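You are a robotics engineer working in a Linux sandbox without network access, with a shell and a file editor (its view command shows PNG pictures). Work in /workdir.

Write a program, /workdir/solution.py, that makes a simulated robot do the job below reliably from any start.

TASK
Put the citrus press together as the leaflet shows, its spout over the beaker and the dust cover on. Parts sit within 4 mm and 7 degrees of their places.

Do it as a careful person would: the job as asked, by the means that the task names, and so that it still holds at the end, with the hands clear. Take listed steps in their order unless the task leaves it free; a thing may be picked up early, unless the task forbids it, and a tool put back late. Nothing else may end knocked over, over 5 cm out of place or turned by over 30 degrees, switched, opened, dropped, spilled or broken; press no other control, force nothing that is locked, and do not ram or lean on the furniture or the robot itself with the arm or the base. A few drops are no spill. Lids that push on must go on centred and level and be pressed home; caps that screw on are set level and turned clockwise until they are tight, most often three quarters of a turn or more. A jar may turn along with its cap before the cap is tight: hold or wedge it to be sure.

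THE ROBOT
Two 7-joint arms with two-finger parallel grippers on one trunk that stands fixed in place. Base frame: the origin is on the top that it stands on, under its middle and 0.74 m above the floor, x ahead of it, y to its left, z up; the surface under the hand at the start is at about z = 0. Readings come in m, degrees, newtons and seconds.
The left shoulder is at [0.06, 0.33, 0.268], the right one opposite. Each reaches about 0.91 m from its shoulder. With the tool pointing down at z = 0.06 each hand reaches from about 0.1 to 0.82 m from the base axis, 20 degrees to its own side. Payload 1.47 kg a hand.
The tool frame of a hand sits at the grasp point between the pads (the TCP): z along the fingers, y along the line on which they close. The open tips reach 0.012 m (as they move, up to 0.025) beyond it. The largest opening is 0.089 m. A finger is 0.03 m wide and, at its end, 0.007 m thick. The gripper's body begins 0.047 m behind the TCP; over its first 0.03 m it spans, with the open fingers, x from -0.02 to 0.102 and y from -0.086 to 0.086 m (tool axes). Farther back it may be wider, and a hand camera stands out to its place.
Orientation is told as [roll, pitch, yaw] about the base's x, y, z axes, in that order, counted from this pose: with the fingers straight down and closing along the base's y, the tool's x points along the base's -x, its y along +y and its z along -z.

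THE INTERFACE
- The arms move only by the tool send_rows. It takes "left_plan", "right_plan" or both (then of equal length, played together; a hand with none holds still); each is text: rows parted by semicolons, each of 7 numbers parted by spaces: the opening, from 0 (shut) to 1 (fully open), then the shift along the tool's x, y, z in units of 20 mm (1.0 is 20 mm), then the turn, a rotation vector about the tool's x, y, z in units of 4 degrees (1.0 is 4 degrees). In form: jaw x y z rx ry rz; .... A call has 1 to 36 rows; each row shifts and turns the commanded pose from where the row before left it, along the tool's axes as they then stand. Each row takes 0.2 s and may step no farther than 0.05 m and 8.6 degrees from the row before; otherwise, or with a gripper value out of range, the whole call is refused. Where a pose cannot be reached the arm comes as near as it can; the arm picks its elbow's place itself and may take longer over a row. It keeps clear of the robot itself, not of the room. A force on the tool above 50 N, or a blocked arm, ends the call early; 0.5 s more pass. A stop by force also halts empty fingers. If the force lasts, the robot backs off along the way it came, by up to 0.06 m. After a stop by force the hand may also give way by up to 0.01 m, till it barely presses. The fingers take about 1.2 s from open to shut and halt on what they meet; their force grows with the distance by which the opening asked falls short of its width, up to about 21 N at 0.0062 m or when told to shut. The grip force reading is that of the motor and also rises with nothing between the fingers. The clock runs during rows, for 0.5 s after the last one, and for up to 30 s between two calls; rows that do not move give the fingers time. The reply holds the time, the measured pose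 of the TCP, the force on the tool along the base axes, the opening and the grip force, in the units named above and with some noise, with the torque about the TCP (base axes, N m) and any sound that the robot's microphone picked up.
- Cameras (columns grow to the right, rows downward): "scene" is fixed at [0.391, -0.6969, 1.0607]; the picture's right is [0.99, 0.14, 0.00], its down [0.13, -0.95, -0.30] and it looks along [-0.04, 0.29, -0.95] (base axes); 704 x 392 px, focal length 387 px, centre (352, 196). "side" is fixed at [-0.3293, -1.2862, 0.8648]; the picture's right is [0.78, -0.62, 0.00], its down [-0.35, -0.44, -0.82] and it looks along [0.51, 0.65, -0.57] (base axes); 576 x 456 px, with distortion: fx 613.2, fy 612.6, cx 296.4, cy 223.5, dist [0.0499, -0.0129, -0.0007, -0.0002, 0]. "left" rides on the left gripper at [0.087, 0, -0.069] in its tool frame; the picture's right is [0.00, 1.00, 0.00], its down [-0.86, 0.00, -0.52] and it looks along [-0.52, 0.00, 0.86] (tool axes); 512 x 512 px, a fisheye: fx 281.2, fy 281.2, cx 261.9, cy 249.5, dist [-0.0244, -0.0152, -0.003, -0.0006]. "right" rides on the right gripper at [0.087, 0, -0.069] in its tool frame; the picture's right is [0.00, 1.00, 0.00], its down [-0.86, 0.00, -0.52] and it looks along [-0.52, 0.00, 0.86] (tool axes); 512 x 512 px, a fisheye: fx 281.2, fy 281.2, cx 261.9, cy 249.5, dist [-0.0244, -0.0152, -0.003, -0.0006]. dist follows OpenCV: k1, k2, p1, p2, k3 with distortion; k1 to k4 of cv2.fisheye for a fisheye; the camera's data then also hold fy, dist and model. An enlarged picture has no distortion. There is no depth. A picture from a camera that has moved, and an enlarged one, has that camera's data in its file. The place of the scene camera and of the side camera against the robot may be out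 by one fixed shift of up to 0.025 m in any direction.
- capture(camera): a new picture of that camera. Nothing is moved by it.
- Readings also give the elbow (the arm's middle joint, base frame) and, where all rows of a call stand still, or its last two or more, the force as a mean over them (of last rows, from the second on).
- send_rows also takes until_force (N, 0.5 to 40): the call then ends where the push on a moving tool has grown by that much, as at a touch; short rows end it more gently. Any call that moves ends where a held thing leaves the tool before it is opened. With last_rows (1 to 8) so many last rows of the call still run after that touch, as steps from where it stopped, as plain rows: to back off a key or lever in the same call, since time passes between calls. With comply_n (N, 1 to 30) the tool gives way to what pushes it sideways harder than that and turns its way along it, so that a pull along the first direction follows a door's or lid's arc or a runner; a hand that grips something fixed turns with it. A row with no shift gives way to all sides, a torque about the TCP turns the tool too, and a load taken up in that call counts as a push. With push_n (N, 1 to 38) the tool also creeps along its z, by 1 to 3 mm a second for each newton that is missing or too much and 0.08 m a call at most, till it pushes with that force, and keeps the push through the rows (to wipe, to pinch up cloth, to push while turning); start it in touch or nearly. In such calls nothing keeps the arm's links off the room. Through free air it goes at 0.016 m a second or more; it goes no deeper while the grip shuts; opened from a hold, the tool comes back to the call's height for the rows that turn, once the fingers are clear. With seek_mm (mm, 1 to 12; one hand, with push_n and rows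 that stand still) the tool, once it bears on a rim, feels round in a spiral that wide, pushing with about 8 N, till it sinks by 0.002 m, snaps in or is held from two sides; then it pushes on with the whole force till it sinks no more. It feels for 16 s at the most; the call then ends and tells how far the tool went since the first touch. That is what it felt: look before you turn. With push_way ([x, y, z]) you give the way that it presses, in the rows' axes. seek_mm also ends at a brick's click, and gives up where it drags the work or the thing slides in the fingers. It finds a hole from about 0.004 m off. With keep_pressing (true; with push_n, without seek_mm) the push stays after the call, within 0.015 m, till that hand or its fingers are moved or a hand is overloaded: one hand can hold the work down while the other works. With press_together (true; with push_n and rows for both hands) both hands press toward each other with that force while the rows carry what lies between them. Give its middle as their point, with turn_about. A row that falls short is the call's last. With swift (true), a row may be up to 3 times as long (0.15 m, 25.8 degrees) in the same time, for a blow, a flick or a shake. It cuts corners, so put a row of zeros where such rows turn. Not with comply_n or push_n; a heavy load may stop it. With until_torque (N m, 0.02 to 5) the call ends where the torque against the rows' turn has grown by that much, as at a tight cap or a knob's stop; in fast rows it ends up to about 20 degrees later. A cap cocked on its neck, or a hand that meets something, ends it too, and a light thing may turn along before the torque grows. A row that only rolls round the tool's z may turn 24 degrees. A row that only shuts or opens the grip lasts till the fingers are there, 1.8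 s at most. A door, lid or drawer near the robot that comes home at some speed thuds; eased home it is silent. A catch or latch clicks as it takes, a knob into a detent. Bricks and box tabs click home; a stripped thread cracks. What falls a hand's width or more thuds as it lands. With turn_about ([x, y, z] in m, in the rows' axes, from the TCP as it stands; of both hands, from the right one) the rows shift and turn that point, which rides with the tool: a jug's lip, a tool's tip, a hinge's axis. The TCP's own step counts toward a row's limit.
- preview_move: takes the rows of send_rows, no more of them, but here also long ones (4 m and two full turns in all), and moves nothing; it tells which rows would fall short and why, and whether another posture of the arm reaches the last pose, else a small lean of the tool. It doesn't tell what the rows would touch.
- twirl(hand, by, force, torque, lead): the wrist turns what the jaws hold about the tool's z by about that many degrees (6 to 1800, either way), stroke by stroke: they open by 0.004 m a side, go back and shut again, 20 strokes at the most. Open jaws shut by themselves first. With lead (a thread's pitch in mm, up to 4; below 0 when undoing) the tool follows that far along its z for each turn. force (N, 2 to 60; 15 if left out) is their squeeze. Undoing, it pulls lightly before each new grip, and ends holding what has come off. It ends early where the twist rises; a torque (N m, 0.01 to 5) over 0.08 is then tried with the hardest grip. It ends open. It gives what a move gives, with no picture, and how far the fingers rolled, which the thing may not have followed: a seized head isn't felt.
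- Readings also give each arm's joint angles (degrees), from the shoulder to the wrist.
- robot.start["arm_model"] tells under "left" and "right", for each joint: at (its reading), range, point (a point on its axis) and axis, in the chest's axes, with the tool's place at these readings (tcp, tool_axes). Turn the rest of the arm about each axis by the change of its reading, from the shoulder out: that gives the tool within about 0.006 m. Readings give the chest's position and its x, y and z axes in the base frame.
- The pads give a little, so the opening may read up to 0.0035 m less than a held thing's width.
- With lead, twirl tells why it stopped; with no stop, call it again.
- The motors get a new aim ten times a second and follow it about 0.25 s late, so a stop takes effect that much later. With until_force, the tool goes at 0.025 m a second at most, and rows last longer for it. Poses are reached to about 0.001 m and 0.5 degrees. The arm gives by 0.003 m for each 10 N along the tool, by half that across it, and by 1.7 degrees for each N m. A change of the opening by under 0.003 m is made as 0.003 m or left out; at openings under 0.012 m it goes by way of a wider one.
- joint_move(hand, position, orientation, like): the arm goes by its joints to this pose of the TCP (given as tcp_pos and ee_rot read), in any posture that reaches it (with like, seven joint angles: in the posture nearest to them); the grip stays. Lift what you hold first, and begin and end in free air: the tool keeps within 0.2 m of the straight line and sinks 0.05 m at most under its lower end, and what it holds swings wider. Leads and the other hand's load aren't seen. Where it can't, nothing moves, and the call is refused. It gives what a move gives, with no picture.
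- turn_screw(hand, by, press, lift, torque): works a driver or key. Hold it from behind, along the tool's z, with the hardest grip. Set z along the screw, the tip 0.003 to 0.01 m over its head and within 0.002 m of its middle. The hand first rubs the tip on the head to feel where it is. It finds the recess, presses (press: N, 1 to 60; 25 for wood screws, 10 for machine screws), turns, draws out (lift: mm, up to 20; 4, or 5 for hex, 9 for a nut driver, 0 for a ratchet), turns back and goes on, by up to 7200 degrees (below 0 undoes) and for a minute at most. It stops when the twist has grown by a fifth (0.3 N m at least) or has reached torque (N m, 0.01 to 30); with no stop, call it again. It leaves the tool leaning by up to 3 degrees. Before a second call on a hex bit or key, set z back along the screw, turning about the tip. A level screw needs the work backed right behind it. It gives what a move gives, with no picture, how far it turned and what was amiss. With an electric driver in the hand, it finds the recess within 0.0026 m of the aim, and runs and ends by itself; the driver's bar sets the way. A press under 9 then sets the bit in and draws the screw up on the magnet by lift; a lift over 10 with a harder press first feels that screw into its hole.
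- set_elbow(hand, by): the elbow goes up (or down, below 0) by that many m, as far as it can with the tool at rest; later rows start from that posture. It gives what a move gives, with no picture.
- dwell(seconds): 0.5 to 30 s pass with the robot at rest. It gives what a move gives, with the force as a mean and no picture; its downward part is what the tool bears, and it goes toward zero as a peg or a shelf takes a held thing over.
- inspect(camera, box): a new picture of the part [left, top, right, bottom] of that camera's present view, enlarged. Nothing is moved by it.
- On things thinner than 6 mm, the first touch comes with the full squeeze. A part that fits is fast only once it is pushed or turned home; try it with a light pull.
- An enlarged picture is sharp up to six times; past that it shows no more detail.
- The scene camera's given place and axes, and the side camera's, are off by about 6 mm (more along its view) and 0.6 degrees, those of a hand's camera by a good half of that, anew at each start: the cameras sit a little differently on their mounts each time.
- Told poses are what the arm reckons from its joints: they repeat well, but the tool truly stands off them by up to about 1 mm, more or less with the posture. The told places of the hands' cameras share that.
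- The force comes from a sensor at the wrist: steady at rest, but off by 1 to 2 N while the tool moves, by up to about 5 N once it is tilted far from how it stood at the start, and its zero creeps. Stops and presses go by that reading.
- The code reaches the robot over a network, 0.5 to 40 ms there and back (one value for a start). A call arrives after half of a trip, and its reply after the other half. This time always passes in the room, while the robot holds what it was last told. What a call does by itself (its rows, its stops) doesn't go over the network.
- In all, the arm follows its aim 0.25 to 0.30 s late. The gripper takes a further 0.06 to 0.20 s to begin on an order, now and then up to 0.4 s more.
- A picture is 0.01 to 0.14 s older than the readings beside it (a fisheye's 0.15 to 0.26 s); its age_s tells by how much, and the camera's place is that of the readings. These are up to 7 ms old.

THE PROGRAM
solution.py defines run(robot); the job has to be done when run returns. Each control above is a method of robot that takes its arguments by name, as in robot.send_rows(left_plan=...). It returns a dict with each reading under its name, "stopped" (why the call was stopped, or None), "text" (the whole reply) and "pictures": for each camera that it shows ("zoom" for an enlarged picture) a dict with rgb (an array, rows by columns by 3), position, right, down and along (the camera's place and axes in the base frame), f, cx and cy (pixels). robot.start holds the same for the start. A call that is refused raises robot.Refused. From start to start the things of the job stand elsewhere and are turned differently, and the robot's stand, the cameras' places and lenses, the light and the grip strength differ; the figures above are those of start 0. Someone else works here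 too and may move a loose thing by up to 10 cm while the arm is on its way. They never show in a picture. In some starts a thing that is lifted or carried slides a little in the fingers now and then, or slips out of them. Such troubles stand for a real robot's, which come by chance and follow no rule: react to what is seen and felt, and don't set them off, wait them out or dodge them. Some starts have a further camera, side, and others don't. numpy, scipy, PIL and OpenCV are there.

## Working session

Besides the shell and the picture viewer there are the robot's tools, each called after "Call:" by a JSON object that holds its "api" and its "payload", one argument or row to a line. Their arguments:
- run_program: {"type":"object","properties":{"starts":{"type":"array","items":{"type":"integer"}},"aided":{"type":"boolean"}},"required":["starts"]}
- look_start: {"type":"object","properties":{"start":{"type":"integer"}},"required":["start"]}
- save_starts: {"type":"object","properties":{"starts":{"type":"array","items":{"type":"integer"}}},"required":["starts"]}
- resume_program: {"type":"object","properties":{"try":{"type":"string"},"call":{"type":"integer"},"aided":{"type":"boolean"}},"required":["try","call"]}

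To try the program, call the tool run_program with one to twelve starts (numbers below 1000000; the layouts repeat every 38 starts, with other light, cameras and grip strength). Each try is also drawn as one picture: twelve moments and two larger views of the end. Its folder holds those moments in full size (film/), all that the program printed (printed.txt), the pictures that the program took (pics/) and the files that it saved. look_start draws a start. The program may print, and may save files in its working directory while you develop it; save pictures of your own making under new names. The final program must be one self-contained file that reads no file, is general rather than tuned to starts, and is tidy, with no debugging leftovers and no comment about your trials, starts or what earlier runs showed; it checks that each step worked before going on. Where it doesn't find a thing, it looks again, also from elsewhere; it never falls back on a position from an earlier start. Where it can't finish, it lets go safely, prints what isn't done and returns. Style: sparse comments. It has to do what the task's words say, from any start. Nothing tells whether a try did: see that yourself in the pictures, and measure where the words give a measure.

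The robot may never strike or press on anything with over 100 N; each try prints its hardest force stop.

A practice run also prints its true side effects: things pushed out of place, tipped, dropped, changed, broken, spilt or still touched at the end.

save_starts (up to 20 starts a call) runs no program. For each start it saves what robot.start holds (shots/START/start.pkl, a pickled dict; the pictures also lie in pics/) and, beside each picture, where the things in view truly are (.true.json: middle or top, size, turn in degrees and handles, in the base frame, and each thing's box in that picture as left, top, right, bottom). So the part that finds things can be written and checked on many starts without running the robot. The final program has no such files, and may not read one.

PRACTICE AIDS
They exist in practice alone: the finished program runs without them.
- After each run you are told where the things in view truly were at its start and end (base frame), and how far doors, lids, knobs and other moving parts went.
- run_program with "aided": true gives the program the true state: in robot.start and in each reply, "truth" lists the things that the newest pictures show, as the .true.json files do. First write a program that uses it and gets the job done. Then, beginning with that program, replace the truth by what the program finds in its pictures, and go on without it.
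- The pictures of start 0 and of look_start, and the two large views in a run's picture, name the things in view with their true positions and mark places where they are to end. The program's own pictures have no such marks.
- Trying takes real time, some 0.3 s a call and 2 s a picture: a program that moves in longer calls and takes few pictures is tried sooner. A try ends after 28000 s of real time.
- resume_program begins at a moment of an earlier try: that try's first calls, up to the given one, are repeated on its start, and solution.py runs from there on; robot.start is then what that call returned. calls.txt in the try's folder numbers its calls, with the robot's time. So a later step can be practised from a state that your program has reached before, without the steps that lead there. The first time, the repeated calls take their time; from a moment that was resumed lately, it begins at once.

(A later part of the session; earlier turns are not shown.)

```bash
cd /workdir && cat src/40_arm* src/45_plan*
```

```text
# ---------------------------------------------------------------- the arms

SHOULDER = {'left': np.array([0.06, 0.33, 0.268]), 'right': np.array([0.06, -0.33, 0.268])}
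OUTWARD = {'left': 1, 'right': -1}
OTHER = {'left': 'right', 'right': 'left'}
UPPER_ARM, FOREARM, WRIST_OFFSET, HAND_LENGTH = 0.2977, 0.3511, 0.076, 0.247
FULL_OPENING = 0.0888
DOWN = np.diag([-1.0, 1, -1, 1])
STILL = [0.0] * 6


def tool(x, y, z, yaw, lean=0.0):
    """A pose with the fingers down; a positive lean raises the camera."""
    return frame(x, y, z, yaw) @ DOWN @ turn('y', lean)


def heading(T):
    return math.degrees(math.atan2(-T[0, 1], T[1, 1]))


def bearing(side, T):
    """Distance and direction of the tool from the shoulder, and the wrist's turn (0 to 360) against that."""
    d = T[:2, 3] - SHOULDER[side][:2]
    azimuth = math.degrees(math.atan2(d[1], d[0]))
    return norm(d), azimuth, (heading(T) - azimuth) % 360


def around(side, r, azimuth, z, wrist, lean=0.0):
    x, y = SHOULDER[side][:2] + r * np.array([math.cos(math.radians(azimuth)), math.sin(math.radians(azimuth))])
    return tool(x, y, z, azimuth + wrist, lean)


def wrist_centre(side, T):
    """The wrist's centre as seen from the shoulder, for an arm that lies in an upright plane."""
    p = T[:3, 3] - HAND_LENGTH * T[:3, 2] - SHOULDER[side]
    out = np.array([p[0], p[1], 0])
    out = out - T[:3, 2] * (out @ T[:3, 2])
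    return p - WRIST_OFFSET * out / (norm(out) + 1e-9)


def plain_posture(side, T):
    """Joint angles with the elbow up and the arm in one upright plane."""
    w = wrist_centre(side, T)
    d = np.clip(norm(w), 0.14, 0.647)
    inner = math.acos((UPPER_ARM ** 2 + d * d - FOREARM ** 2) / (2 * UPPER_ARM * d))
    j2 = math.degrees(math.atan2(norm(w[:2]), w[2]) - inner) - 10.2
    j4 = math.degrees(math.acos((d * d - UPPER_ARM ** 2 - FOREARM ** 2) / (2 * UPPER_ARM * FOREARM))) + 22.9
    azimuth = math.degrees(math.atan2(w[1], w[0]))
    pitch = math.degrees(math.atan2(T[:2, 2] @ w[:2] / norm(w[:2]), -T[2, 2]))
    j7 = (heading(T) - azimuth) % 360 - 180
    return [round(v, 1) for v in (-OUTWARD[side] * azimuth, j2, 0, j4, 0, 180 - j2 - j4 - pitch, OUTWARD[side] * j7)]


def strain(side, T):
    """0 for a pose that comes easily to the arm, more towards its limits, infinite beyond them."""
    w = wrist_centre(side, T)
    twisted = max(abs(bearing(side, T)[2] - 180), abs(plain_posture(side, T)[6]))
    if not 0.11 < norm(w) < 0.638 or twisted > 155 or norm(w[:2]) < 0.06:
        return math.inf
    return 1.5 * ramp(norm(w), 0.2, 0.11) + ramp(norm(w), 0.57, 0.64) + ramp(twisted, 100, 160) + twisted / 1000


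def between(A, B, s):
    T = A @ twist([0, 0, 0, *(s * Rotation.from_matrix(A[:3, :3].T @ B[:3, :3]).as_rotvec())])
    T[:3, 3] = A[:3, 3] + s * (B[:3, 3] - A[:3, 3])
    return T


def sweep(side, A, B):
    """Poses after A up to B that go round the shoulder and keep the wrist within its range."""
    ends = [np.array([*bearing(side, T)[:2], T[2, 3], bearing(side, T)[2]]) for T in (A, B)]
    leans = [inv(around(side, *e)) @ T for e, T in zip(ends, (A, B))]
    d = ends[1] - ends[0]
    n = int(max(gap(A, B)[0] / 0.028, abs(d[1] + d[3]) / 7.5, abs(d[3]) / 12, gap(*leans)[1] / 5)) + 1
    return [around(side, *(ends[0] + d * i / n)) @ between(*leans, i / n) for i in range(1, n + 1)]


def drawn_in(side, T):
    """The same pose at an easy distance from the shoulder."""
    r, azimuth, _ = bearing(side, T)
    return frame(*apply(frame(yaw=azimuth), [np.clip(r, 0.26, 0.54) - r, 0, 0])) @ T


class Arm:
    def __init__(self, robot, side):
        self.robot, self.side = robot, side
        self.reading = robot.start
        self.opening = FULL_OPENING
        self.mount, self.calibrated, self.parked, self.glare = np.eye(4), False, False, 0.0
        self.lens = robot.start['pictures'][side]
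        self.camera = inv(self.pose) @ View(self.lens).told

    def read(self, name):
        return np.array(self.reading[self.side + '_' + name], float)

    @property
    def pose(self):
        T = frame(*self.read('tcp_pos'))
        T[:3, :3] = Rotation.from_euler('xyz', self.read('ee_rot'), degrees=True).as_matrix() @ DOWN[:3, :3]
        return T

    @property
    def width(self):
        return float(np.clip(self.read('gripper_width'), 0, FULL_OPENING))

    @property
    def handicap(self):
        return 0.25 * self.parked + 0.3 * (not self.calibrated) + 2 * self.glare

    def rows(self, poses, step, spin):
        rows, T = [], self.pose
        for goal in poses:
            d, a = gap(T, goal)
            n = max(1, math.ceil(d / step), math.ceil(a / spin))
            line = [between(T, goal, i / n) for i in range(n + 1)]
            for A, B in zip(line, line[1:]):
                D = inv(A) @ B
                rows.append([*(D[:3, 3] / 0.02), *(Rotation.from_matrix(D[:3, :3]).as_rotvec(degrees=True) / 4)])
            T = goal
        return rows

    def plan(self, rows):
        jaw = min(1.0, self.opening / FULL_OPENING)
        return {self.side + '_plan': '; '.join(' '.join('%.4f' % v for v in (jaw, *row)) for row in rows)}

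    def send(self, rows, **options):
        for i in range(0, len(rows), 36):
            self.reading = self.robot.send_rows(**self.plan(rows[i:i + 36]), **options)
            if self.reading['stopped']:
                break
        return self.reading['stopped']

    def move(self, poses, step=0.032, spin=8.0):
        return self.send(self.rows(poses, step, spin) + [STILL] * 2)

    def feel(self, T, force, step=0.005, **options):
        """Go slowly towards T and stop at a touch."""
        return self.send(self.rows([T], step, 2.0), until_force=force, **options)

    def can_follow(self, poses):
        poses = poses[::-1][::len(poses) // 30 + 1][::-1]
        try:
            return 'every row is in reach' in self.robot.preview_move(**self.plan(self.rows(poses, 10, 100)))['text']
        except self.robot.Refused:
            return False

    def swing(self, T):
        """Go to T by the joints, into the plain posture."""
        angles = Rotation.from_matrix(T[:3, :3] @ DOWN[:3, :3]).as_euler('xyz', degrees=True)
        try:
            self.reading = self.robot.joint_move(hand=self.side, position=[float(v) for v in T[:3, 3]],
                                                 orientation=[float(v) for v in angles],
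                                                 like=plain_posture(self.side, T))
        except self.robot.Refused:
            return False
        self.parked = False
        self.send([STILL] * 2)
        return gap(self.pose, T)[0] < 0.01

    def set_opening(self, opening):
        self.opening = min(opening, FULL_OPENING)
        return self.send([STILL] * 2)

    def view(self, picture):
        return View(picture, self.mount, [(gripper_shape(self.width), self.pose)], self.side)

    def picture(self):
        return self.view(self.robot.capture(camera=self.side)['pictures'][self.side])

    def close_up(self, points, margin=0.012):
        """An enlarged picture that holds the given points."""
        eye = View(self.lens)
        eye.told = self.pose @ self.camera
        eye.set_mount(self.mount)
        uv = eye.project(points)
        middle = (uv.min(0) + uv.max(0)) / 2
        half = np.ptp(uv, axis=0).max() / 2 + margin * eye.scale(np.mean(points, 0))
        half = np.clip(half, eye.w / 12, eye.w / 3)
        middle = np.clip(middle, half, np.array([eye.w, eye.h]) - half)
        box = [int(round(v)) for v in (*(middle - half), *(middle + half))]
        return self.view(self.robot.inspect(camera=self.side, box=box)['pictures']['zoom'])


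# ---------------------------------------------------------------- planning

PARKING = 115
MAST_AND_COLUMNS = [(0, 0, 0.06, 2), *((*SHOULDER[s][:2], 0.062, 2) for s in SIDES)]
ROBOT_POSTS = {OTHER[s]: np.array([*MAST_AND_COLUMNS, (*around(s, 0.075, OUTWARD[s] * (PARKING - 90), 0, 0)[:2, 3], 0.068, 2)])
               for s in SIDES}
FAR_LIMIT = 0.725
CRUISE = 0.11
LEANS = (0, -12, 12, -24, 24, -35, 35)
Grip = collections.namedtuple('Grip', 'side tool width lean')


def grip_pose(pinch, yaw, lean):
    """The tool in the part's frame, with the pads' lowest corner at the pinch's floor."""
    R, tip = DOWN @ turn('y', lean), tip_reach(pinch.width * MM)
    side = -1 if lean > 0 else 1
    corner = apply(R, [side * 0.015, 0, tip])
    beside = 15 * math.cos(math.radians(lean)) if pinch.y else max(15 - 0.45 * abs(lean), 2)
    return frame(yaw=yaw) @ frame(*(np.array([-side * beside, pinch.y, pinch.floor]) * MM - corner)) @ R


def approach_opening(width):
    return min(FULL_OPENING, width + 0.016)


def load_balls(name, hold):
    P = SHAPES[name].points[::len(SHAPES[name].points) // 50 + 1]
    P = apply(hold, np.vstack([P, P[::2] * (0.5, 0.5, 1)]))
    return np.column_stack([P, np.full(len(P), 2 * MM)])


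def post_distance(W, posts):
    if not len(posts):
        return np.full(W.shape[:-1], 1.0)
    out = np.hypot(W[..., 0, None] - posts[:, 0], W[..., 1, None] - posts[:, 1]) - posts[:, 2]
    up = W[..., 2, None] - posts[:, 3]
    return np.where((out > 0) & (up > 0), np.hypot(out, up), np.maximum(out, up)).min(-1)


def carried(poses, balls):
    poses = np.array(poses)
    return np.einsum('nij,mj->nmi', poses[:, :3, :3], balls[:, :3]) + poses[:, None, :3, 3]


class Room:
    """What stands where: loose things in the robot's frame, fitted parts in that of the press's base."""

    def __init__(self):
        self.loose, self.fitted, self.easels, self.clutter = {}, {}, [], np.zeros((0, 2))
        self.span, self.refused = (0.0, 0.0), []

    def pose(self, name):
        return self.loose['base'] @ self.fitted[name] if name in self.fitted else self.loose[name]

    def seat(self, name):
        return self.loose['base'] @ seat_of(name)

    def press(self):
        return ['base', *self.fitted]

    def assembly(self):
        return Group([(SHAPES['base'], np.eye(4)), *((SHAPES[n], T) for n, T in self.fitted.items())])

    def bodies(self, without=()):
        return [(SHAPES[n], self.pose(n)) for n in (*self.loose, *self.fitted) if n not in without]

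    def posts(self, without=()):
        posts = [(*p, 0.007, 0.09) for p in self.clutter]
        for name in {*self.loose, *self.fitted} - {*without}:
            T = self.pose(name)
            if name in POSTS and tilt_of(T) < 8:
                posts += [(*apply(T, [x * MM, y * MM, 0])[:2], r * MM, T[2, 3] + top * MM) for x, y, r, top in POSTS[name]]
            else:
                P, middle = apply(T, SHAPES[name].points), apply(T, SHAPES[name].middle)
                posts.append((*middle[:2], norm(P[:, :2] - middle[:2]).max(), P[:, 2].max()))
        return np.array(posts).reshape(-1, 4)

    def over_things(self, poses, balls, posts):
        """For each pose, the room between the balls and the posts or the easels."""
        W = carried(poses, balls)
        near = ((posts[:, :2] > W.min((0, 1))[:2] - 0.15) & (posts[:, :2] < W.max((0, 1))[:2] + 0.15)).all(1)
        d = post_distance(W, posts[near])
        for easel in self.easels:
            x, y, z = np.moveaxis(apply(inv(easel), W), -1, 0)
            out = np.stack([abs(x) - 0.215, np.maximum(z - 0.268, 0.5 * z - 0.866 * y - 0.006)], -1)
            d = np.minimum(d, np.where((out > 0).all(-1), norm(out), out.max(-1)))
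        return (d - balls[:, 3]).min(1)

    def beside_walls(self, side, poses, balls):
        W = carried(poses, balls)
        return (np.minimum(post_distance(W, ROBOT_POSTS[side]), FAR_LIMIT - W[..., 0]) - balls[:, 3]).min(1)

    def costs(self, side, poses, opening, rise, without=()):
        """How awkward it is for the hand to come down to each pose from the given height above it."""
        cost = np.array([max(strain(side, T), strain(side, lifted(T, rise))) for T in poses])
        if np.isfinite(cost).any():
            balls, posts = gripper_balls(opening), self.posts(without)
            lowest = carried(poses, balls)[..., 2] - balls[:, 3]
            posts = posts[posts[:, 3] > lowest.min()]
            room = np.minimum(self.over_things(poses, balls, posts), self.beside_walls(side, poses, balls))
            room = np.minimum(room, lowest[:, 12:].min(1))
            cost += np.where(room > 0, 4 * ramp(room, 0.004, 0) + 2 * ramp(room, 0.025, 0) ** 2 + 0.3 * ramp(room, 0.06, 0), np.inf)
        for U in (U for s, U in self.refused if s == side):
            cost += [ramp(norm(T[:2, 3] - U[:2, 3]), 0.16, 0.08) * (0.5 + 2 * ramp(gap(T, U)[1], 60, 10)) for T in poses]
        return cost

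    def nest(self, name):
        """The parts that one on its seat sits in or on."""
        return [name, 'dish'] if SEATS[name].y else [name, *self.press()]

    def seat_costs(self, side, name, poses, width):
        rise = (SEATS[name].entry - SEATS[name].z) * MM + 0.025
        turns = (0, 50, 100) if name == 'small cone' else (0,)
        return np.max([self.costs(side, [spun(T, a) for T in poses], width + 0.01, rise, self.nest(name)) for a in turns], 0)

    def grips(self, name, start, end=None):
        """Ways (cost, grip) to take the part at start and put it on its seat, or else at end, best first."""
        found, seat = [], self.seat(name) if end is None else end
        period = SEATS[name].period if end is None else 15
        beneath = self.nest(name) if gap(start, self.seat(name))[0] < 0.03 else [name]
        for side, pinch, lean in itertools.product(SIDES, PINCHES[name], LEANS[:3] if end is None else LEANS):
            width, tools = pinch.width * MM, [grip_pose(pinch, yaw, lean) for yaw in ANY_WAY]
            opening = approach_opening(width)
            take = self.costs(side, [start @ G for G in tools], opening, CRUISE, beneath)
            if np.isfinite(take).any():
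                ends = [seat @ G for G in tools]
                put = self.seat_costs(side, name, ends, width) if end is None else self.costs(side, ends, opening, CRUISE, [name])
                for i in (yaw // 15 for yaw in pinch.yaws):
                    square = abs(wrap(15 * i, 180)) / 50 if name == 'paddle' else 0
                    cost = take[i] + put[i % (period // 15)::period // 15].min() + abs(lean) / 25 + square
                    if np.isfinite(cost):
                        found.append((cost + 0.5 * (pinch.width > 60), Grip(side, tools[i], width, lean)))
        return sorted(found, key=lambda f: f[0])

    def free_spots(self, name, near):
        """Bare places on the table, the roomy ones between the press and the given pose first."""
        G = grid((0.16, self.span[0]), (0.52, self.span[1]), 0.02).reshape(-1, 3)
        ball = np.array([[0, 0, 0, norm(SHAPES[name].points[:, :2]).max()]])
        poses = [frame(*p) for p in G]
        room = self.over_things(poses, ball, np.vstack([self.posts([name]), MAST_AND_COLUMNS + np.array([0, 0, 0.12, 0])]) + (0, 0, 0, 1))
        cost = 3 * ramp(room, 0.06, 0.01) + 2 * norm(G - self.loose['base'][:3, 3]) + 2 * norm(G - near[:3, 3])
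        spots = []
        for i in np.argsort(cost):
            if room[i] > 0.015 and all(norm(G[i] - T[:3, 3]) > 0.07 for T in spots):
                spots.append(poses[i])
        return spots

    def ways(self, name, handicap):
        """(cost, grip, spot): straight to the seat with no spot, or to a spot that is easier to go on from."""
        start = self.loose[name]
        ways = [(cost, grip, None) for cost, grip in self.grips(name, start)]
        if not ways or ways[0][0] > 2.5:
            for spot in self.free_spots(name, start)[:6]:
                onward = self.grips(name, spot)
                if onward:
                    ways += [(cost + onward[0][0] + 1.5, grip, spot) for cost, grip in self.grips(name, start, spot)]
        return sorted(ways, key=lambda w: w[0] + handicap[w[1].side])

    def route(self, side, A, B, balls, without=()):
        """Poses from A to B that rise first and pass over everything, or None."""
        far = gap(A, B)[0] > 0.08 or gap(A, B)[1] > 20
        stops = [A, drawn_in(side, A), drawn_in(side, B), B] if far else [A, B]
        poses = [A] + [T for a, b in zip(stops, stops[1:]) if max(gap(a, b)) > 1e-3 for T in sweep(side, a, b)]
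        if self.beside_walls(side, poses, balls).min() < min(0, self.beside_walls(side, [A], balls)[0] - MM):
            return None
        posts, low = self.posts(without), min(A[2, 3], B[2, 3])
        z = np.array([T[2, 3] for T in poses])
        need = np.maximum(z + CRUISE - (carried(poses, balls)[..., 2] - balls[:, 3]).min(1), low)
        for _ in range(40):
            tight = self.over_things([lifted(T, dz) for T, dz in zip(poses, need - z)], balls, posts) < 0.018
            need += 0.01 * tight
            if not tight.any():
                break
        need = np.maximum(need, z)
        need = np.minimum(np.maximum.accumulate(need), np.maximum.accumulate(need[::-1])[::-1])
        steps = abs(np.subtract.outer(np.arange(len(z)), np.arange(len(z))))
        need = (need - 0.016 * np.maximum(steps - 1, 0)).max(1)
        poses = [lifted(T, dz) for T, dz in zip(poses, need - z)]
        return poses[:1] + poses + poses[-1:] + [B]
```

```bash
cd /workdir && cat src/50_job*; cat dev/hook.py; cat dev/sum.py
```

```text
# ---------------------------------------------------------------- the job

HIGH = 0.33
HOME = 1.8 * MM
# the turns at which to try a part that does not go on, and the further turn to the middle of its play
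KEY_TURNS = {'small cone': (np.arange(6.5, 100, 6.5), 3), 'bowl': ((2, -2, 4, -4, 0), 0)}
TRIES = 7


class Mishap(Exception):
    """A step did not work; a fresh look may mend it."""


class Blocked(Mishap):
    """The arm cannot go that way."""


class Load:
    """A part in the fingers: its pose in the tool's frame, and how a picture shows that."""

    def __init__(self, arm, name, grip, origin, view):
        self.arm, self.name, self.grip, self.origin, self.width = arm, name, grip, origin, arm.width
        self.hold = inv(arm.pose) @ origin
        T, self.support = fit_held(view, name, arm.pose, self.hold, 0)
        self.bias = inv(origin) @ T

    @property
    def pose(self):
        return self.arm.pose @ self.hold

    def lost(self):
        return self.arm.width < 0.35 * self.width

    def look(self):
        shape, hand = SHAPES[self.name], self.arm.pose
        tag('load ' + self.name)
        view = self.arm.close_up(apply(self.pose, shape.points), 0.016)
        T, support = fit_held(view, self.name, hand, self.hold @ self.bias, self.support)
        hold = inv(hand) @ T @ inv(self.bias)
        note('load', self.name, '%.2f/%.2f' % (support, self.support), 'width %.1f' % (self.arm.width / MM), show(inv(self.hold) @ hold), err(self.name, hand @ hold))
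        if self.lost() or support < 0.55 * self.support:
            raise Mishap('the %s has shifted in the fingers' % self.name)
        shift, angle = gap(hold, self.hold)
        if shift > 1.0 * MM or angle > 2:
            self.hold = hold


class Job:
    def __init__(self, robot):
        self.arms = {side: Arm(robot, side) for side in SIDES}
        self.room = Room()
        self.load = None
        self.doubted = []

    # ------------------------------------------------------------ getting about

    def move(self, arm, poses, **speed):
        stopped = arm.move(poses, **speed)
        if self.load and self.load.lost():
            raise Mishap('the %s slipped out of the fingers' % self.load.name)
        if stopped and 'left the tool' not in stopped:
            raise Mishap('the %s hand was stopped on its way' % arm.side)
        if stopped:
            self.move(arm, poses[-1:], **speed)

    def go(self, arm, T, then=()):
        """Take the hand over everything to T, if it can also go on from there."""
        balls = gripper_balls(max(arm.width, arm.opening))
        if self.load:
            balls = np.vstack([balls, load_balls(self.load.name, self.load.hold)])
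        poses = self.room.route(arm.side, arm.pose, T, balls)
        if not poses or not arm.can_follow([*poses, *then]):
            note('NOTE blocked', bool(poses), show(arm.pose), show(T))
            self.room.refused.append((arm.side, T))
            raise Blocked('the %s arm has no way there' % arm.side)
        self.move(arm, poses)

    def rise(self, arm):
        T = drawn_in(arm.side, arm.pose)
        if T[2, 3] < HIGH - 0.01:
            self.go(arm, lifted(T, HIGH - T[2, 3]))

    def park(self, arm):
        if not arm.parked:
            self.rise(arm)
            arm.swing(around(arm.side, 0.56, OUTWARD[arm.side] * PARKING, 0.35, 180))
            arm.parked = True

    def use(self, side):
        self.park(self.arms[OTHER[side]])
        return self.arms[side]

    def approach(self, arm, T, then=()):
        """Bring the empty hand to T, in the plain posture."""
        self.rise(arm)
        r, azimuth, wrist = bearing(arm.side, T)
        arm.swing(around(arm.side, np.clip(r, 0.3, 0.48), azimuth, HIGH, wrist))
        self.go(arm, T, then)

    # ------------------------------------------------------------ looking

    def pictures(self, stations):
        views = []
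        for side in sorted(SIDES, key=lambda s: self.arms[s].parked):
            arm = self.use(side)
            self.rise(arm)
            arm.opening = FULL_OPENING
            for r, azimuth, wrist, lean in stations:
                arm.swing(around(side, r, azimuth * OUTWARD[side], 0.36, wrist, lean))
                tag('survey')
                views.append(arm.picture())
            arm.glare = views[-1].glare(grid((150, 80), (350, 280), 10)[..., :2]).mean()
        return views

    def survey(self):
        """Find the press and the loose parts anew."""
        room = self.room
        views = self.pictures([(0.29, azimuth, 180, 20) for azimuth in (-55, 0, 55)])
        names = [n for n in PARTS if n not in room.fitted and not (n == 'base' and room.fitted)]
        hiding = room.bodies(room.loose.keys() - {'base'}) if room.fitted else []
        groups = {n: clusters(n, [f for v in views for f in detect(v, n, hiding=hiding)]) for n in names}
        if not room.loose:
            sure = {n: g[0] for n, g in groups.items() if g and len(g[0]) > 1}
            calibrate([(v, n, fit_in_depth(v, SHAPES[n], T)[0]) for n, g in sure.items() for _, T, v in g],
                      {n: (SHAPES[n], g[0][1]) for n, g in sure.items()}, views)
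            for view in views:
                self.arms[view.side].mount = view.mount
        for name in names:
            found = [(q * 0.5 ** sum(n == name and gap(T, U)[0] < 0.015 for n, U in self.doubted), T)
                     for q, T in ranked(views, name, groups[name], hiding)]
            room.loose.pop(name, None)
            if found and max(q for q, _ in found) > 0.1:
                room.loose[name] = max(found, key=lambda f: f[0])[1]
            note('found', name, [(round(float(q), 2), *T[:2, 3].round(2).tolist()) for q, T in found[:2]], name in room.loose and err(name, room.loose[name]))
        bodies = room.bodies()
        if not room.easels:
            room.easels = find_easels(views, bodies)
            across = [T[1, 3] for T in room.loose.values()]
            room.span = min(across), max(across)
        room.clutter = find_clutter(views, bodies + [(LEAFLET, T @ turn('x', -30)) for T in room.easels])

    def calibrate(self, arm):
        """Learn how the camera sits on the hand by looking at the press from several sides."""
        press, B, sightings = self.room.assembly(), self.room.loose['base'], []
        azimuth = bearing(arm.side, B)[1]
        for wrist, height, back, lean in ((90, 0.18, 0, 10), (90, 0.08, 0.03, 0), (180, 0.09, 0, 0),
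                                          (270, 0.08, 0.03, 0), (270, 0.18, 0, 10)):
            T = drawn_in(arm.side, tool(*B[:2, 3], press.middle[2] + height, azimuth + wrist, lean) @ frame(-back))
            if not np.isfinite(self.room.costs(arm.side, [T], arm.opening, 0)[0]):
                continue
            try:
                (self.go if sightings else self.approach)(arm, T)
            except Blocked:
                continue
            tag('calib')
            view = arm.close_up(apply(B, press.points))
            U, support = fit_in_depth(view, press, search([view], press, B, 14 * MM, 2 * MM, (-3, 0, 3))[0][1])
            note('calib view', support.round(2), show(inv(B) @ U))
            if support[0] < FAIR:
                raise Mishap('the press is not where it was')
            sightings.append((view, 'base', U))
        if len(sightings) < 2:
            raise Mishap('the %s hand cannot look at the press' % arm.side)
        B = spun(B, np.median([yaw_of(inv(B) @ U) for _, _, U in sightings]))
        poses, support = calibrate(sightings, {'base': (press, B)}, [v for v, _, _ in sightings])
        note('calibrated', arm.side, support.round(2), show(sightings[0][0].mount), err('base', poses['base']))
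        if np.median(support) < FAIR:
            raise Mishap('the press moved while it was looked at')
        arm.mount, arm.calibrated, self.room.loose['base'] = sightings[0][0].mount, True, poses['base']

    def look_at(self, arm, name, radius):
        T, shape, hiding = self.room.loose[name], SHAPES[name], self.room.bodies([name])
        tag('look ' + name)
        view = arm.close_up(apply(T, shape.points), radius + 0.006)
        yaws = np.linspace(-1, 1, 7) * radius / MM if len(turns(name, T)) > 1 else (0,)
        U, support = refind(view, shape, T, hiding, radius, yaws)
        U, key = fit_turn(view, name, U, hiding)
        support = min(support, key)
        note('look', name, '%.2f/%.2f' % (support, key), show(inv(T) @ U), err(name, U))
        if support < FAIR:
            self.doubted.append((name, T))
            raise Mishap('the %s is not where it was' % name)
        self.room.loose[name] = U
        return U

    def find_seat(self, name):
        """The seat's pose, as what lies around it shows it to the hand that holds the load."""
        room, arm, anchor = self.room, self.load.arm, SEATS[name].anchor
        B, press = room.loose['base'], room.assembly()
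        shape, offset = (FEATURES[anchor], np.eye(4)) if anchor in FEATURES else (SHAPES[anchor], room.fitted[anchor])
        hiding = [*room.bodies(room.press()), (SHAPES[name], self.load.pose)]
        tag('seat ' + name)
        view = arm.close_up(apply(B @ offset, shape.points), 0.06)
        U, support = refind(view, press, B, hiding, 6 * MM, sigma=STEADY)
        turned, more = refind(view, press, U, hiding, 10 * MM, range(-8, 9, 2))
        note('press', '%.2f/%.2f' % (support, more), show(inv(B) @ U), err('base', U))
        if more > support + 0.07:
            U, support = turned, more
            note('NOTE turned', err('base', U))
        if support < FAIR:
            raise Mishap('the press is not where it was')
        room.loose['base'] = U
        T, support = fit([view], shape, U @ offset, hiding + room.bodies([anchor]), STEADY, 2 * MM)
        note('  anchor', anchor, support.round(2), show(inv(U @ offset) @ T), err(anchor if anchor in SHAPES else 'base', T))
        seat = U @ seat_of(name)
        if support[0] > FAIR:
            seat[:2, 3] = (T @ seat_of(name) if anchor in FEATURES else T)[:2, 3]
        return seat

    def check_seated(self, arm, name, seat, leeway):
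        """Look whether the part that was let go sits on its seat."""
        room, shape, T = self.room, SHAPES[name], self.room.loose[name]
        hiding = room.bodies([name])
        tag('seated ' + name)
        view = arm.close_up(apply(T, shape.points))
        U, support = refind(view, shape, lifted(T, seat[2, 3] - T[2, 3]), hiding, 4 * MM)
        U, key = fit_turn(view, name, U, hiding)
        free, more = fit([view], shape, U, hiding, FREE, 4 * MM)
        D = inv(seat) @ U
        askew = abs(wrap(yaw_of(D), SEATS[name].period)) if SEATS[name].period > 15 else 0
        cocked = more[0] > support + 0.06 and (tilt_of(free) > 1.8 or free[2, 3] > U[2, 3] + 2 * MM)
        note('SEATED', name, '%.2f/%.2f/%.2f' % (support, key, more[0]), show(D), show(inv(U) @ free), err(name, U), rel(name))
        if min(support, key) > FAIR and norm(D[:2, 3]) < leeway and askew < 4.5 and not cocked:
            room.fitted[name] = inv(room.loose['base']) @ U
            del room.loose[name]
            return
        room.loose[name] = free
        note('NOT SEATED', name, more, show(inv(seat) @ free), rel(name))
        if more[0] < FAIR:
            raise Mishap('the %s did not stay on its seat' % name)

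    # ------------------------------------------------------------ handling

    def take(self, arm, name, grip):
        room, shape = self.room, SHAPES[name]
        arm.opening = approach_opening(grip.width)
        goal = room.loose[name] @ grip.tool
        self.approach(arm, lifted(goal, CRUISE), [goal])
        T = self.look_at(arm, name, 12 * MM)
        tips = apply(T @ grip.tool, gripper_balls(grip.width)[:12, :3])[:, 2].min() - 4 * MM
        clear = apply(T, shape.points)[:, 2].max() - tips + 0.012
        self.move(arm, [lifted(T @ grip.tool, clear)], step=0.02)
        T = self.look_at(arm, name, 4 * MM)
        self.move(arm, [lifted(T @ grip.tool, clear - 0.005)])
        if arm.feel(T @ grip.tool, 5, 0.003):
            raise Mishap('the fingers met something beside the %s' % name)
        arm.set_opening(0)
        note('closed on', name, 'width %.1f' % (arm.width / MM), 'off', show(inv(T @ grip.tool) @ arm.pose), arm.read('ft_force'))
        tag('ref ' + name)
        view = arm.close_up(apply(T, shape.points), 0.016)
        if name == 'spindle':
            T = spun(T, wrap(heading(arm.pose) - heading(T @ grip.tool)))
        U, support = fit([view], shape, T, room.bodies([name]), STEADY if name == 'spindle' else FLAT, 2 * MM)
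        if not -4.5 * MM < arm.width - grip.width < 3 * MM or support[0] < FAIR:
            raise Mishap('the fingers missed the %s' % name)
        self.load = Load(arm, name, grip, U, view)
        note('ref', support.round(2), show(inv(grip.tool), self.load.hold), 'bias', show(self.load.bias))
        del room.loose[name]
        self.move(arm, [lifted(arm.pose, 0.03)], step=0.012)

    def release(self, rise):
        load, arm, self.load = self.load, self.load.arm, None
        self.room.loose[load.name] = load.pose
        arm.set_opening(load.width + 0.011)
        self.move(arm, [lifted(arm.pose, rise)], step=0.012)

    def carry(self, places, costs, above):
        """Carry the load to above(tool pose) for the easiest of the places; gives that place."""
        for _ in range(4):
            tools = [T @ inv(self.load.hold) for T in places]
            cost = costs(tools)
            best = int(np.argmin(cost))
            if not np.isfinite(cost[best]):
                break
            try:
                self.go(self.load.arm, above(tools[best]), [tools[best]])
                return places[best]
            except Blocked:
                pass
        raise Mishap('the %s cannot be brought there as it is held' % self.load.name)

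    def set_down(self, spots):
        load, arm = self.load, self.load.arm
        place = self.carry([T @ frame(yaw=yaw) for T in spots for yaw in ANY_WAY],
                           lambda tools: self.room.costs(arm.side, tools, load.width + 0.012, CRUISE),
                           lambda T: lifted(T, 0.04))
        try:
            load.look()
        except Mishap:
            if load.lost():
                raise
        self.move(arm, [lifted(place @ inv(load.hold), 0.02)])
        arm.feel(lifted(place @ inv(load.hold), -0.01), 3, 0.0015)
        self.release(0.06)
        self.room.loose[load.name] = place

    def lower(self, place, reach=0.004):
        """Lower the load to the place till it touches; gives how far short of it that is."""
        load, arm = self.load, self.load.arm
        touched = arm.feel(lifted(place @ inv(load.hold), -reach), 4, 0.0015)
        short = load.pose[2, 3] - place[2, 3]
        note('touch', load.name, bool(touched), 'short %.1f' % (short / MM), arm.read('ft_force'), err(load.name, load.pose))
        if load.lost():
            raise Mishap('the %s slipped out of the fingers' % load.name)
        return short

    def press_home(self, place, **options):
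        load, arm = self.load, self.load.arm
        arm.send([STILL] * 4, push_n=8, push_way=[float(v) for v in -arm.pose[2, :3]], **options)
        short = load.pose[2, 3] - place[2, 3]
        note('pushed', load.name, options, 'short %.1f' % (short / MM), arm.read('ft_force'), err(load.name, load.pose), "")
        self.move(arm, [lifted(arm.pose, 1.0 * MM)])
        return short

    def insert(self, place):
        """Lower the load on to its seat, feeling for the way in; tells whether it went home."""
        short = self.lower(place)
        if self.load.name in KEY_TURNS and short > 3 * MM:
            place, short = self.feel_for_key(place, short)
        for options in ({}, {'seek_mm': 3}):
            if short > HOME:
                short = self.press_home(place, **options)
        return short < HOME

    def feel_for_key(self, place, rest):
        """Try the load at several turns till it sinks; gives the place so turned and how far short of it that is."""
        load, arm = self.load, self.load.arm
        angles, onward = KEY_TURNS[load.name]
        for angle in angles:
            turned = place @ frame(yaw=angle)
            self.move(arm, [lifted(arm.pose, 2.5 * MM), lifted(turned @ inv(load.hold), rest + 2.5 * MM)], spin=7)
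            short = self.lower(turned)
            if short < min(rest - 2 * MM, 5 * MM):
                turned = turned @ frame(yaw=onward)
                self.move(arm, [lifted(turned @ inv(load.hold), short + MM)], spin=1)
                break
        return turned, short

    def fit_on(self, leeway):
        room, load, arm = self.room, self.load, self.load.arm
        name, seat = load.name, SEATS[load.name]
        entry = (seat.entry - seat.z) * MM
        back = frame(-min(0.07, 1.3 * norm(SHAPES[name].points[:, :2]).max()) if not seat.y else 0)
        stand_off = lambda T: lifted(T @ back, entry + 0.05)
        place = self.carry([room.seat(name) @ frame(yaw=yaw) for yaw in range(0, 360, seat.period)],
                           lambda tools: room.seat_costs(arm.side, name, tools, load.width), stand_off)
        way = inv(room.seat(name)) @ place
        for attempt in range(3):
            place = self.find_seat(name) @ way
            self.move(arm, [lifted(place @ inv(load.hold), entry + h) for h in (0.045, 0.018)], step=0.02)
            load.look()
            self.move(arm, [lifted(place @ inv(load.hold), entry + 0.005)], step=0.01)
            if self.insert(place):
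                self.release(0.07)
                return self.check_seated(arm, name, place, leeway)
            self.move(arm, [lifted(arm.pose, entry + 0.02), stand_off(place @ inv(load.hold))], step=0.012)
        raise Mishap('the %s does not go home' % name)

    def bring(self, name, leeway):
        """Take the part to its seat, or to a spot from which that is easier."""
        if name not in self.room.loose or 'base' not in self.room.loose:
            raise Mishap('the %s or the base was not found' % name)
        for _ in range(8):
            ways = self.room.ways(name, {side: arm.handicap for side, arm in self.arms.items()})
            if not ways:
                break
            cost, grip, spot = ways[0]
            note('WAY', name, round(cost, 1), grip.side, grip.lean, round(grip.width / MM), spot is not None and spot[:2, 3].round(2))
            arm = self.use(grip.side)
            if spot is None and not arm.calibrated:
                self.calibrate(arm)
            goal = self.room.loose[name] @ grip.tool
            try:
                self.take(arm, name, grip)
            except Blocked:
                continue
            finally:
                self.room.refused.append((arm.side, goal))
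            return self.fit_on(leeway) if spot is None else self.set_down([spot])
        raise Mishap('no hand can take the %s' % name)

    def free_hands(self):
        """Put down what is held and draw the hands up."""
        load = self.load
        if load and not load.lost():
            self.move(load.arm, [lifted(load.arm.pose, 0.02)], step=0.01)
            self.set_down(self.room.free_spots(load.name, load.origin)[:3])
        self.load = None
        for arm in self.arms.values():
            if not arm.parked and arm.pose[2, 3] < HIGH - 0.02:
                if arm.opening == 0:
                    arm.set_opening(arm.width + 0.011)
                arm.move([lifted(arm.pose, 0.05)], step=0.012)
                self.rise(arm)

    def work(self):
        for arm in self.arms.values():
            arm.move([lifted(arm.pose, 0.38 - arm.pose[2, 3])])
        self.survey()
        for name in SEATS:
            for attempt in range(TRIES):
                try:
                    self.bring(name, (2.2 + 0.4 * attempt) * MM)
                except Mishap as mishap:
                    note('MISHAP', mishap, state(name))
                    self.free_hands()
                    self.survey()
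                    note('   after', state(name))
                if name in self.room.fitted:
                    self.room.refused.clear()
                    break
            else:
                raise Mishap('the %s is not fitted' % name)
        for arm in self.arms.values():
            self.rise(arm)


def run(robot):
    robot = spy(robot)
    job = Job(robot)
    try:
        job.work()
        note('DONE', *[n + rel(n) for n in SEATS])
    except Mishap as mishap:
        note('FAILED', mishap)
        print('Not done:', mishap)

import pickle as _pk, os as _os, time as _time
_N={'citrus press base':'base','drip dish':'dish','juice beaker':'beaker','drive spindle':'spindle','spouted juice bowl':'bowl','pulp strainer':'strainer','pulp paddle':'paddle','small reamer cone':'small cone','large reamer cone':'large cone','dust cover':'cover'}
_S=None
def log(*a):
    with open('log.txt','a') as f: print(*a,file=f)
class Spy:
    def __init__(s,robot,keep=True):
        s._r=robot; s.start=robot.start; s.Refused=robot.Refused; s.truth={t['name']:t for t in robot.start.get('truth',[])}; s.n=0; s.last=robot.start; s.keep=keep; s.tag=''
    def __getattr__(s,name):
        f=getattr(s._r,name)
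        def g(**kw):
            try: r=f(**kw)
            except s.Refused as e:
                s.n+=1; log('   [%d] %s REFUSED %s'%(s.n,name,str(e)[:200])); raise
            s.n+=1
            for t in r.get('truth',[]):
                o=s.truth.get(t['name'])
                if o and t['name'] in _N and 'centre' in t and _os.environ.get('X') and norm(np.array(o['centre'])-t['centre'])>0.004: log('   [%d] truth moved'%s.n,t['name'],o['centre'],t['centre'])
                s.truth[t['name']]=t
            if 'left_tcp_pos' in r: s.last=r
            if name=='preview_move' and 'every row is in reach' not in r['text']: log('   [%d] preview'%s.n,r['text'][:260].replace('\n',' '))
            if r.get('pictures') and s.keep:
                for k,p in r['pictures'].items():
                    q=dict(p); q['png']=cv2.imencode('.png',p['rgb'])[1]; del q['rgb']
                    _pk.dump(dict(pic=q,cam=kw.get('camera'),truth=dict(s.truth),tag=s.tag,reading={a:b for a,b in s.last.items() if a.startswith(('left_','right_'))}),open('v%04d.pkl'%s.n,'wb'))
            if r.get('stopped') and not ('until_force' in kw and 'left the tool' not in r['stopped'] ): log('   [%d t=%s] %s STOP %s'%(s.n,r.get('t'),name,r['stopped'][:150]))
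            if 'heard' in r: log('   [%d] heard'%s.n,r['heard'])
            return r
        return g
def spy(robot):
    global _S
    np.set_printoptions(precision=2,suppress=True,linewidth=200)
    _S=Spy(robot); return _S
def tag(t): _S.tag=t
def note(*a): log('[%d %.0fs]'%(_S.n,_S.last['t']),*a)
def show(T,U=None):
    if U is not None: return '(%.1f %.1f %.1f|%.1f %.1f %.1f)'%(*((U[:3,3]-T[:3,3])/MM),*Rotation.from_matrix(U[:3,:3]@T[:3,:3].T).as_rotvec(degrees=True))
    return '(%.1f %.1f %.1f|%.1f %.1f %.1f)'%(*(T[:3,3]/MM),*Rotation.from_matrix(T[:3,:3]).as_rotvec(degrees=True))
def _true(name):
    for n,t in _S.truth.items():
        if _N.get(n)==name: return frame(*t['centre'][:2],t['foot_top_z'][0],t['yaw'])@frame(0,{'base':.04,'bowl':.019}.get(name,0)),t
    return None,None
def err(name,T):
    U,t=_true(name)
    if U is None: return ''
    per={'base':360,'bowl':360,'paddle':180,'spindle':90}.get(name)
    return 'ERR[%.1f %.1f %.1f%s%s]'%(*((T[:3,3]-U[:3,3])/MM),' y%.1f'%wrap(yaw_of(T)-yaw_of(U),per) if per else '',' tilt%d'%t['tilt'] if t['tilt'] else '')
def rel(name):
    U,t=_true(name); B,_=_true('base')
    if U is None or B is None: return ''
    D=inv(B)@U
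    return 'REL[%.1f %.1f %.1f y%.0f t%d]'%(*(D[:3,3]/MM),yaw_of(D),t['tilt'])
def state(name):
    U,t=_true(name)
    return '' if t is None else 'TRUE %s z%s tilt %s yaw %s'%(t['centre'],t['foot_top_z'],t['tilt'],t['yaw'])
import sys,re,glob
import numpy as np
SE={'dish':(-102,6,0),'beaker':(-102,10,0),'spindle':(0,103,90),'bowl':(0,95,360),'strainer':(0,126,0),'paddle':(0,134,180),'small cone':(0,146,90),'large cone':(0,149,0),'cover':(0,140,0)}
for run in sys.argv[1:]:
    try: L=open(run+'/log.txt').read().splitlines()
    except Exception as e: print(run,'no log'); continue
    print('==',run,L[-1][:14])
    for l in L:
        if ' DONE' in l:
            o=[]; bad=False
            for n,x,y,z,a,t in re.findall(r'([a-z][a-z ]*)REL\[(\S+) (\S+) (\S+) y(\S+) t(\d+)',l.split('DONE ')[1]):
                Y,Z,p=SE[n.strip()]; d=np.linalg.norm([float(x),float(y)-Y,float(z)-Z]); w=(float(a)+p/2)%p-p/2 if p else 0
                b=d>4 or abs(w)>7 or int(t)>7; bad|=b
                o.append('%s %.1f%s%s%s'%(n.strip()[:5],d,'/%d°'%w if p else '',' t'+t if int(t) else '','!!' if b else ''))
            print('  BAD' if bad else '  ok',', '.join(o)); continue
        m=re.search(r'load .* (\S+)/(\S+) width \S+ \((.*)\|(.*)\) ERR\[(\S+) (\S+) ([^ \]]+)',l)
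        if m:
            sh=np.linalg.norm([float(v) for v in m[3].split()]); er=np.hypot(float(m[5]),float(m[6]))
            if sh>2.5 or er>1.8 or abs(float(m[7]))>2.2 or float(m[1])<0.8*float(m[2]): print('  ',l[:170])
            continue
        m=re.search(r'(look [a-z ]+|SEATED [a-z ]+|press) (0\.\d+)',l)
        if m and float(m[2])<0.4: print('  ',l[:170]); continue
        m=re.search(r'found [a-z ]+ \[\((\S+),.*?(ERR\[(\S+) (\S+)|False|$)',l)
        if m and (not m[3] or np.hypot(float(m[3]),float(m[4]))>7 or float(m[1])<0.2): print('  ',l[:170]); continue
        if re.search(r'MISHAP|STOP|heard|NOT SEATED|FAILED|preview|REFUSED|WAY.*\[|pushed|after|found [a-z ]+ \[\]|NOTE',l): print('  ',l[:190])
```

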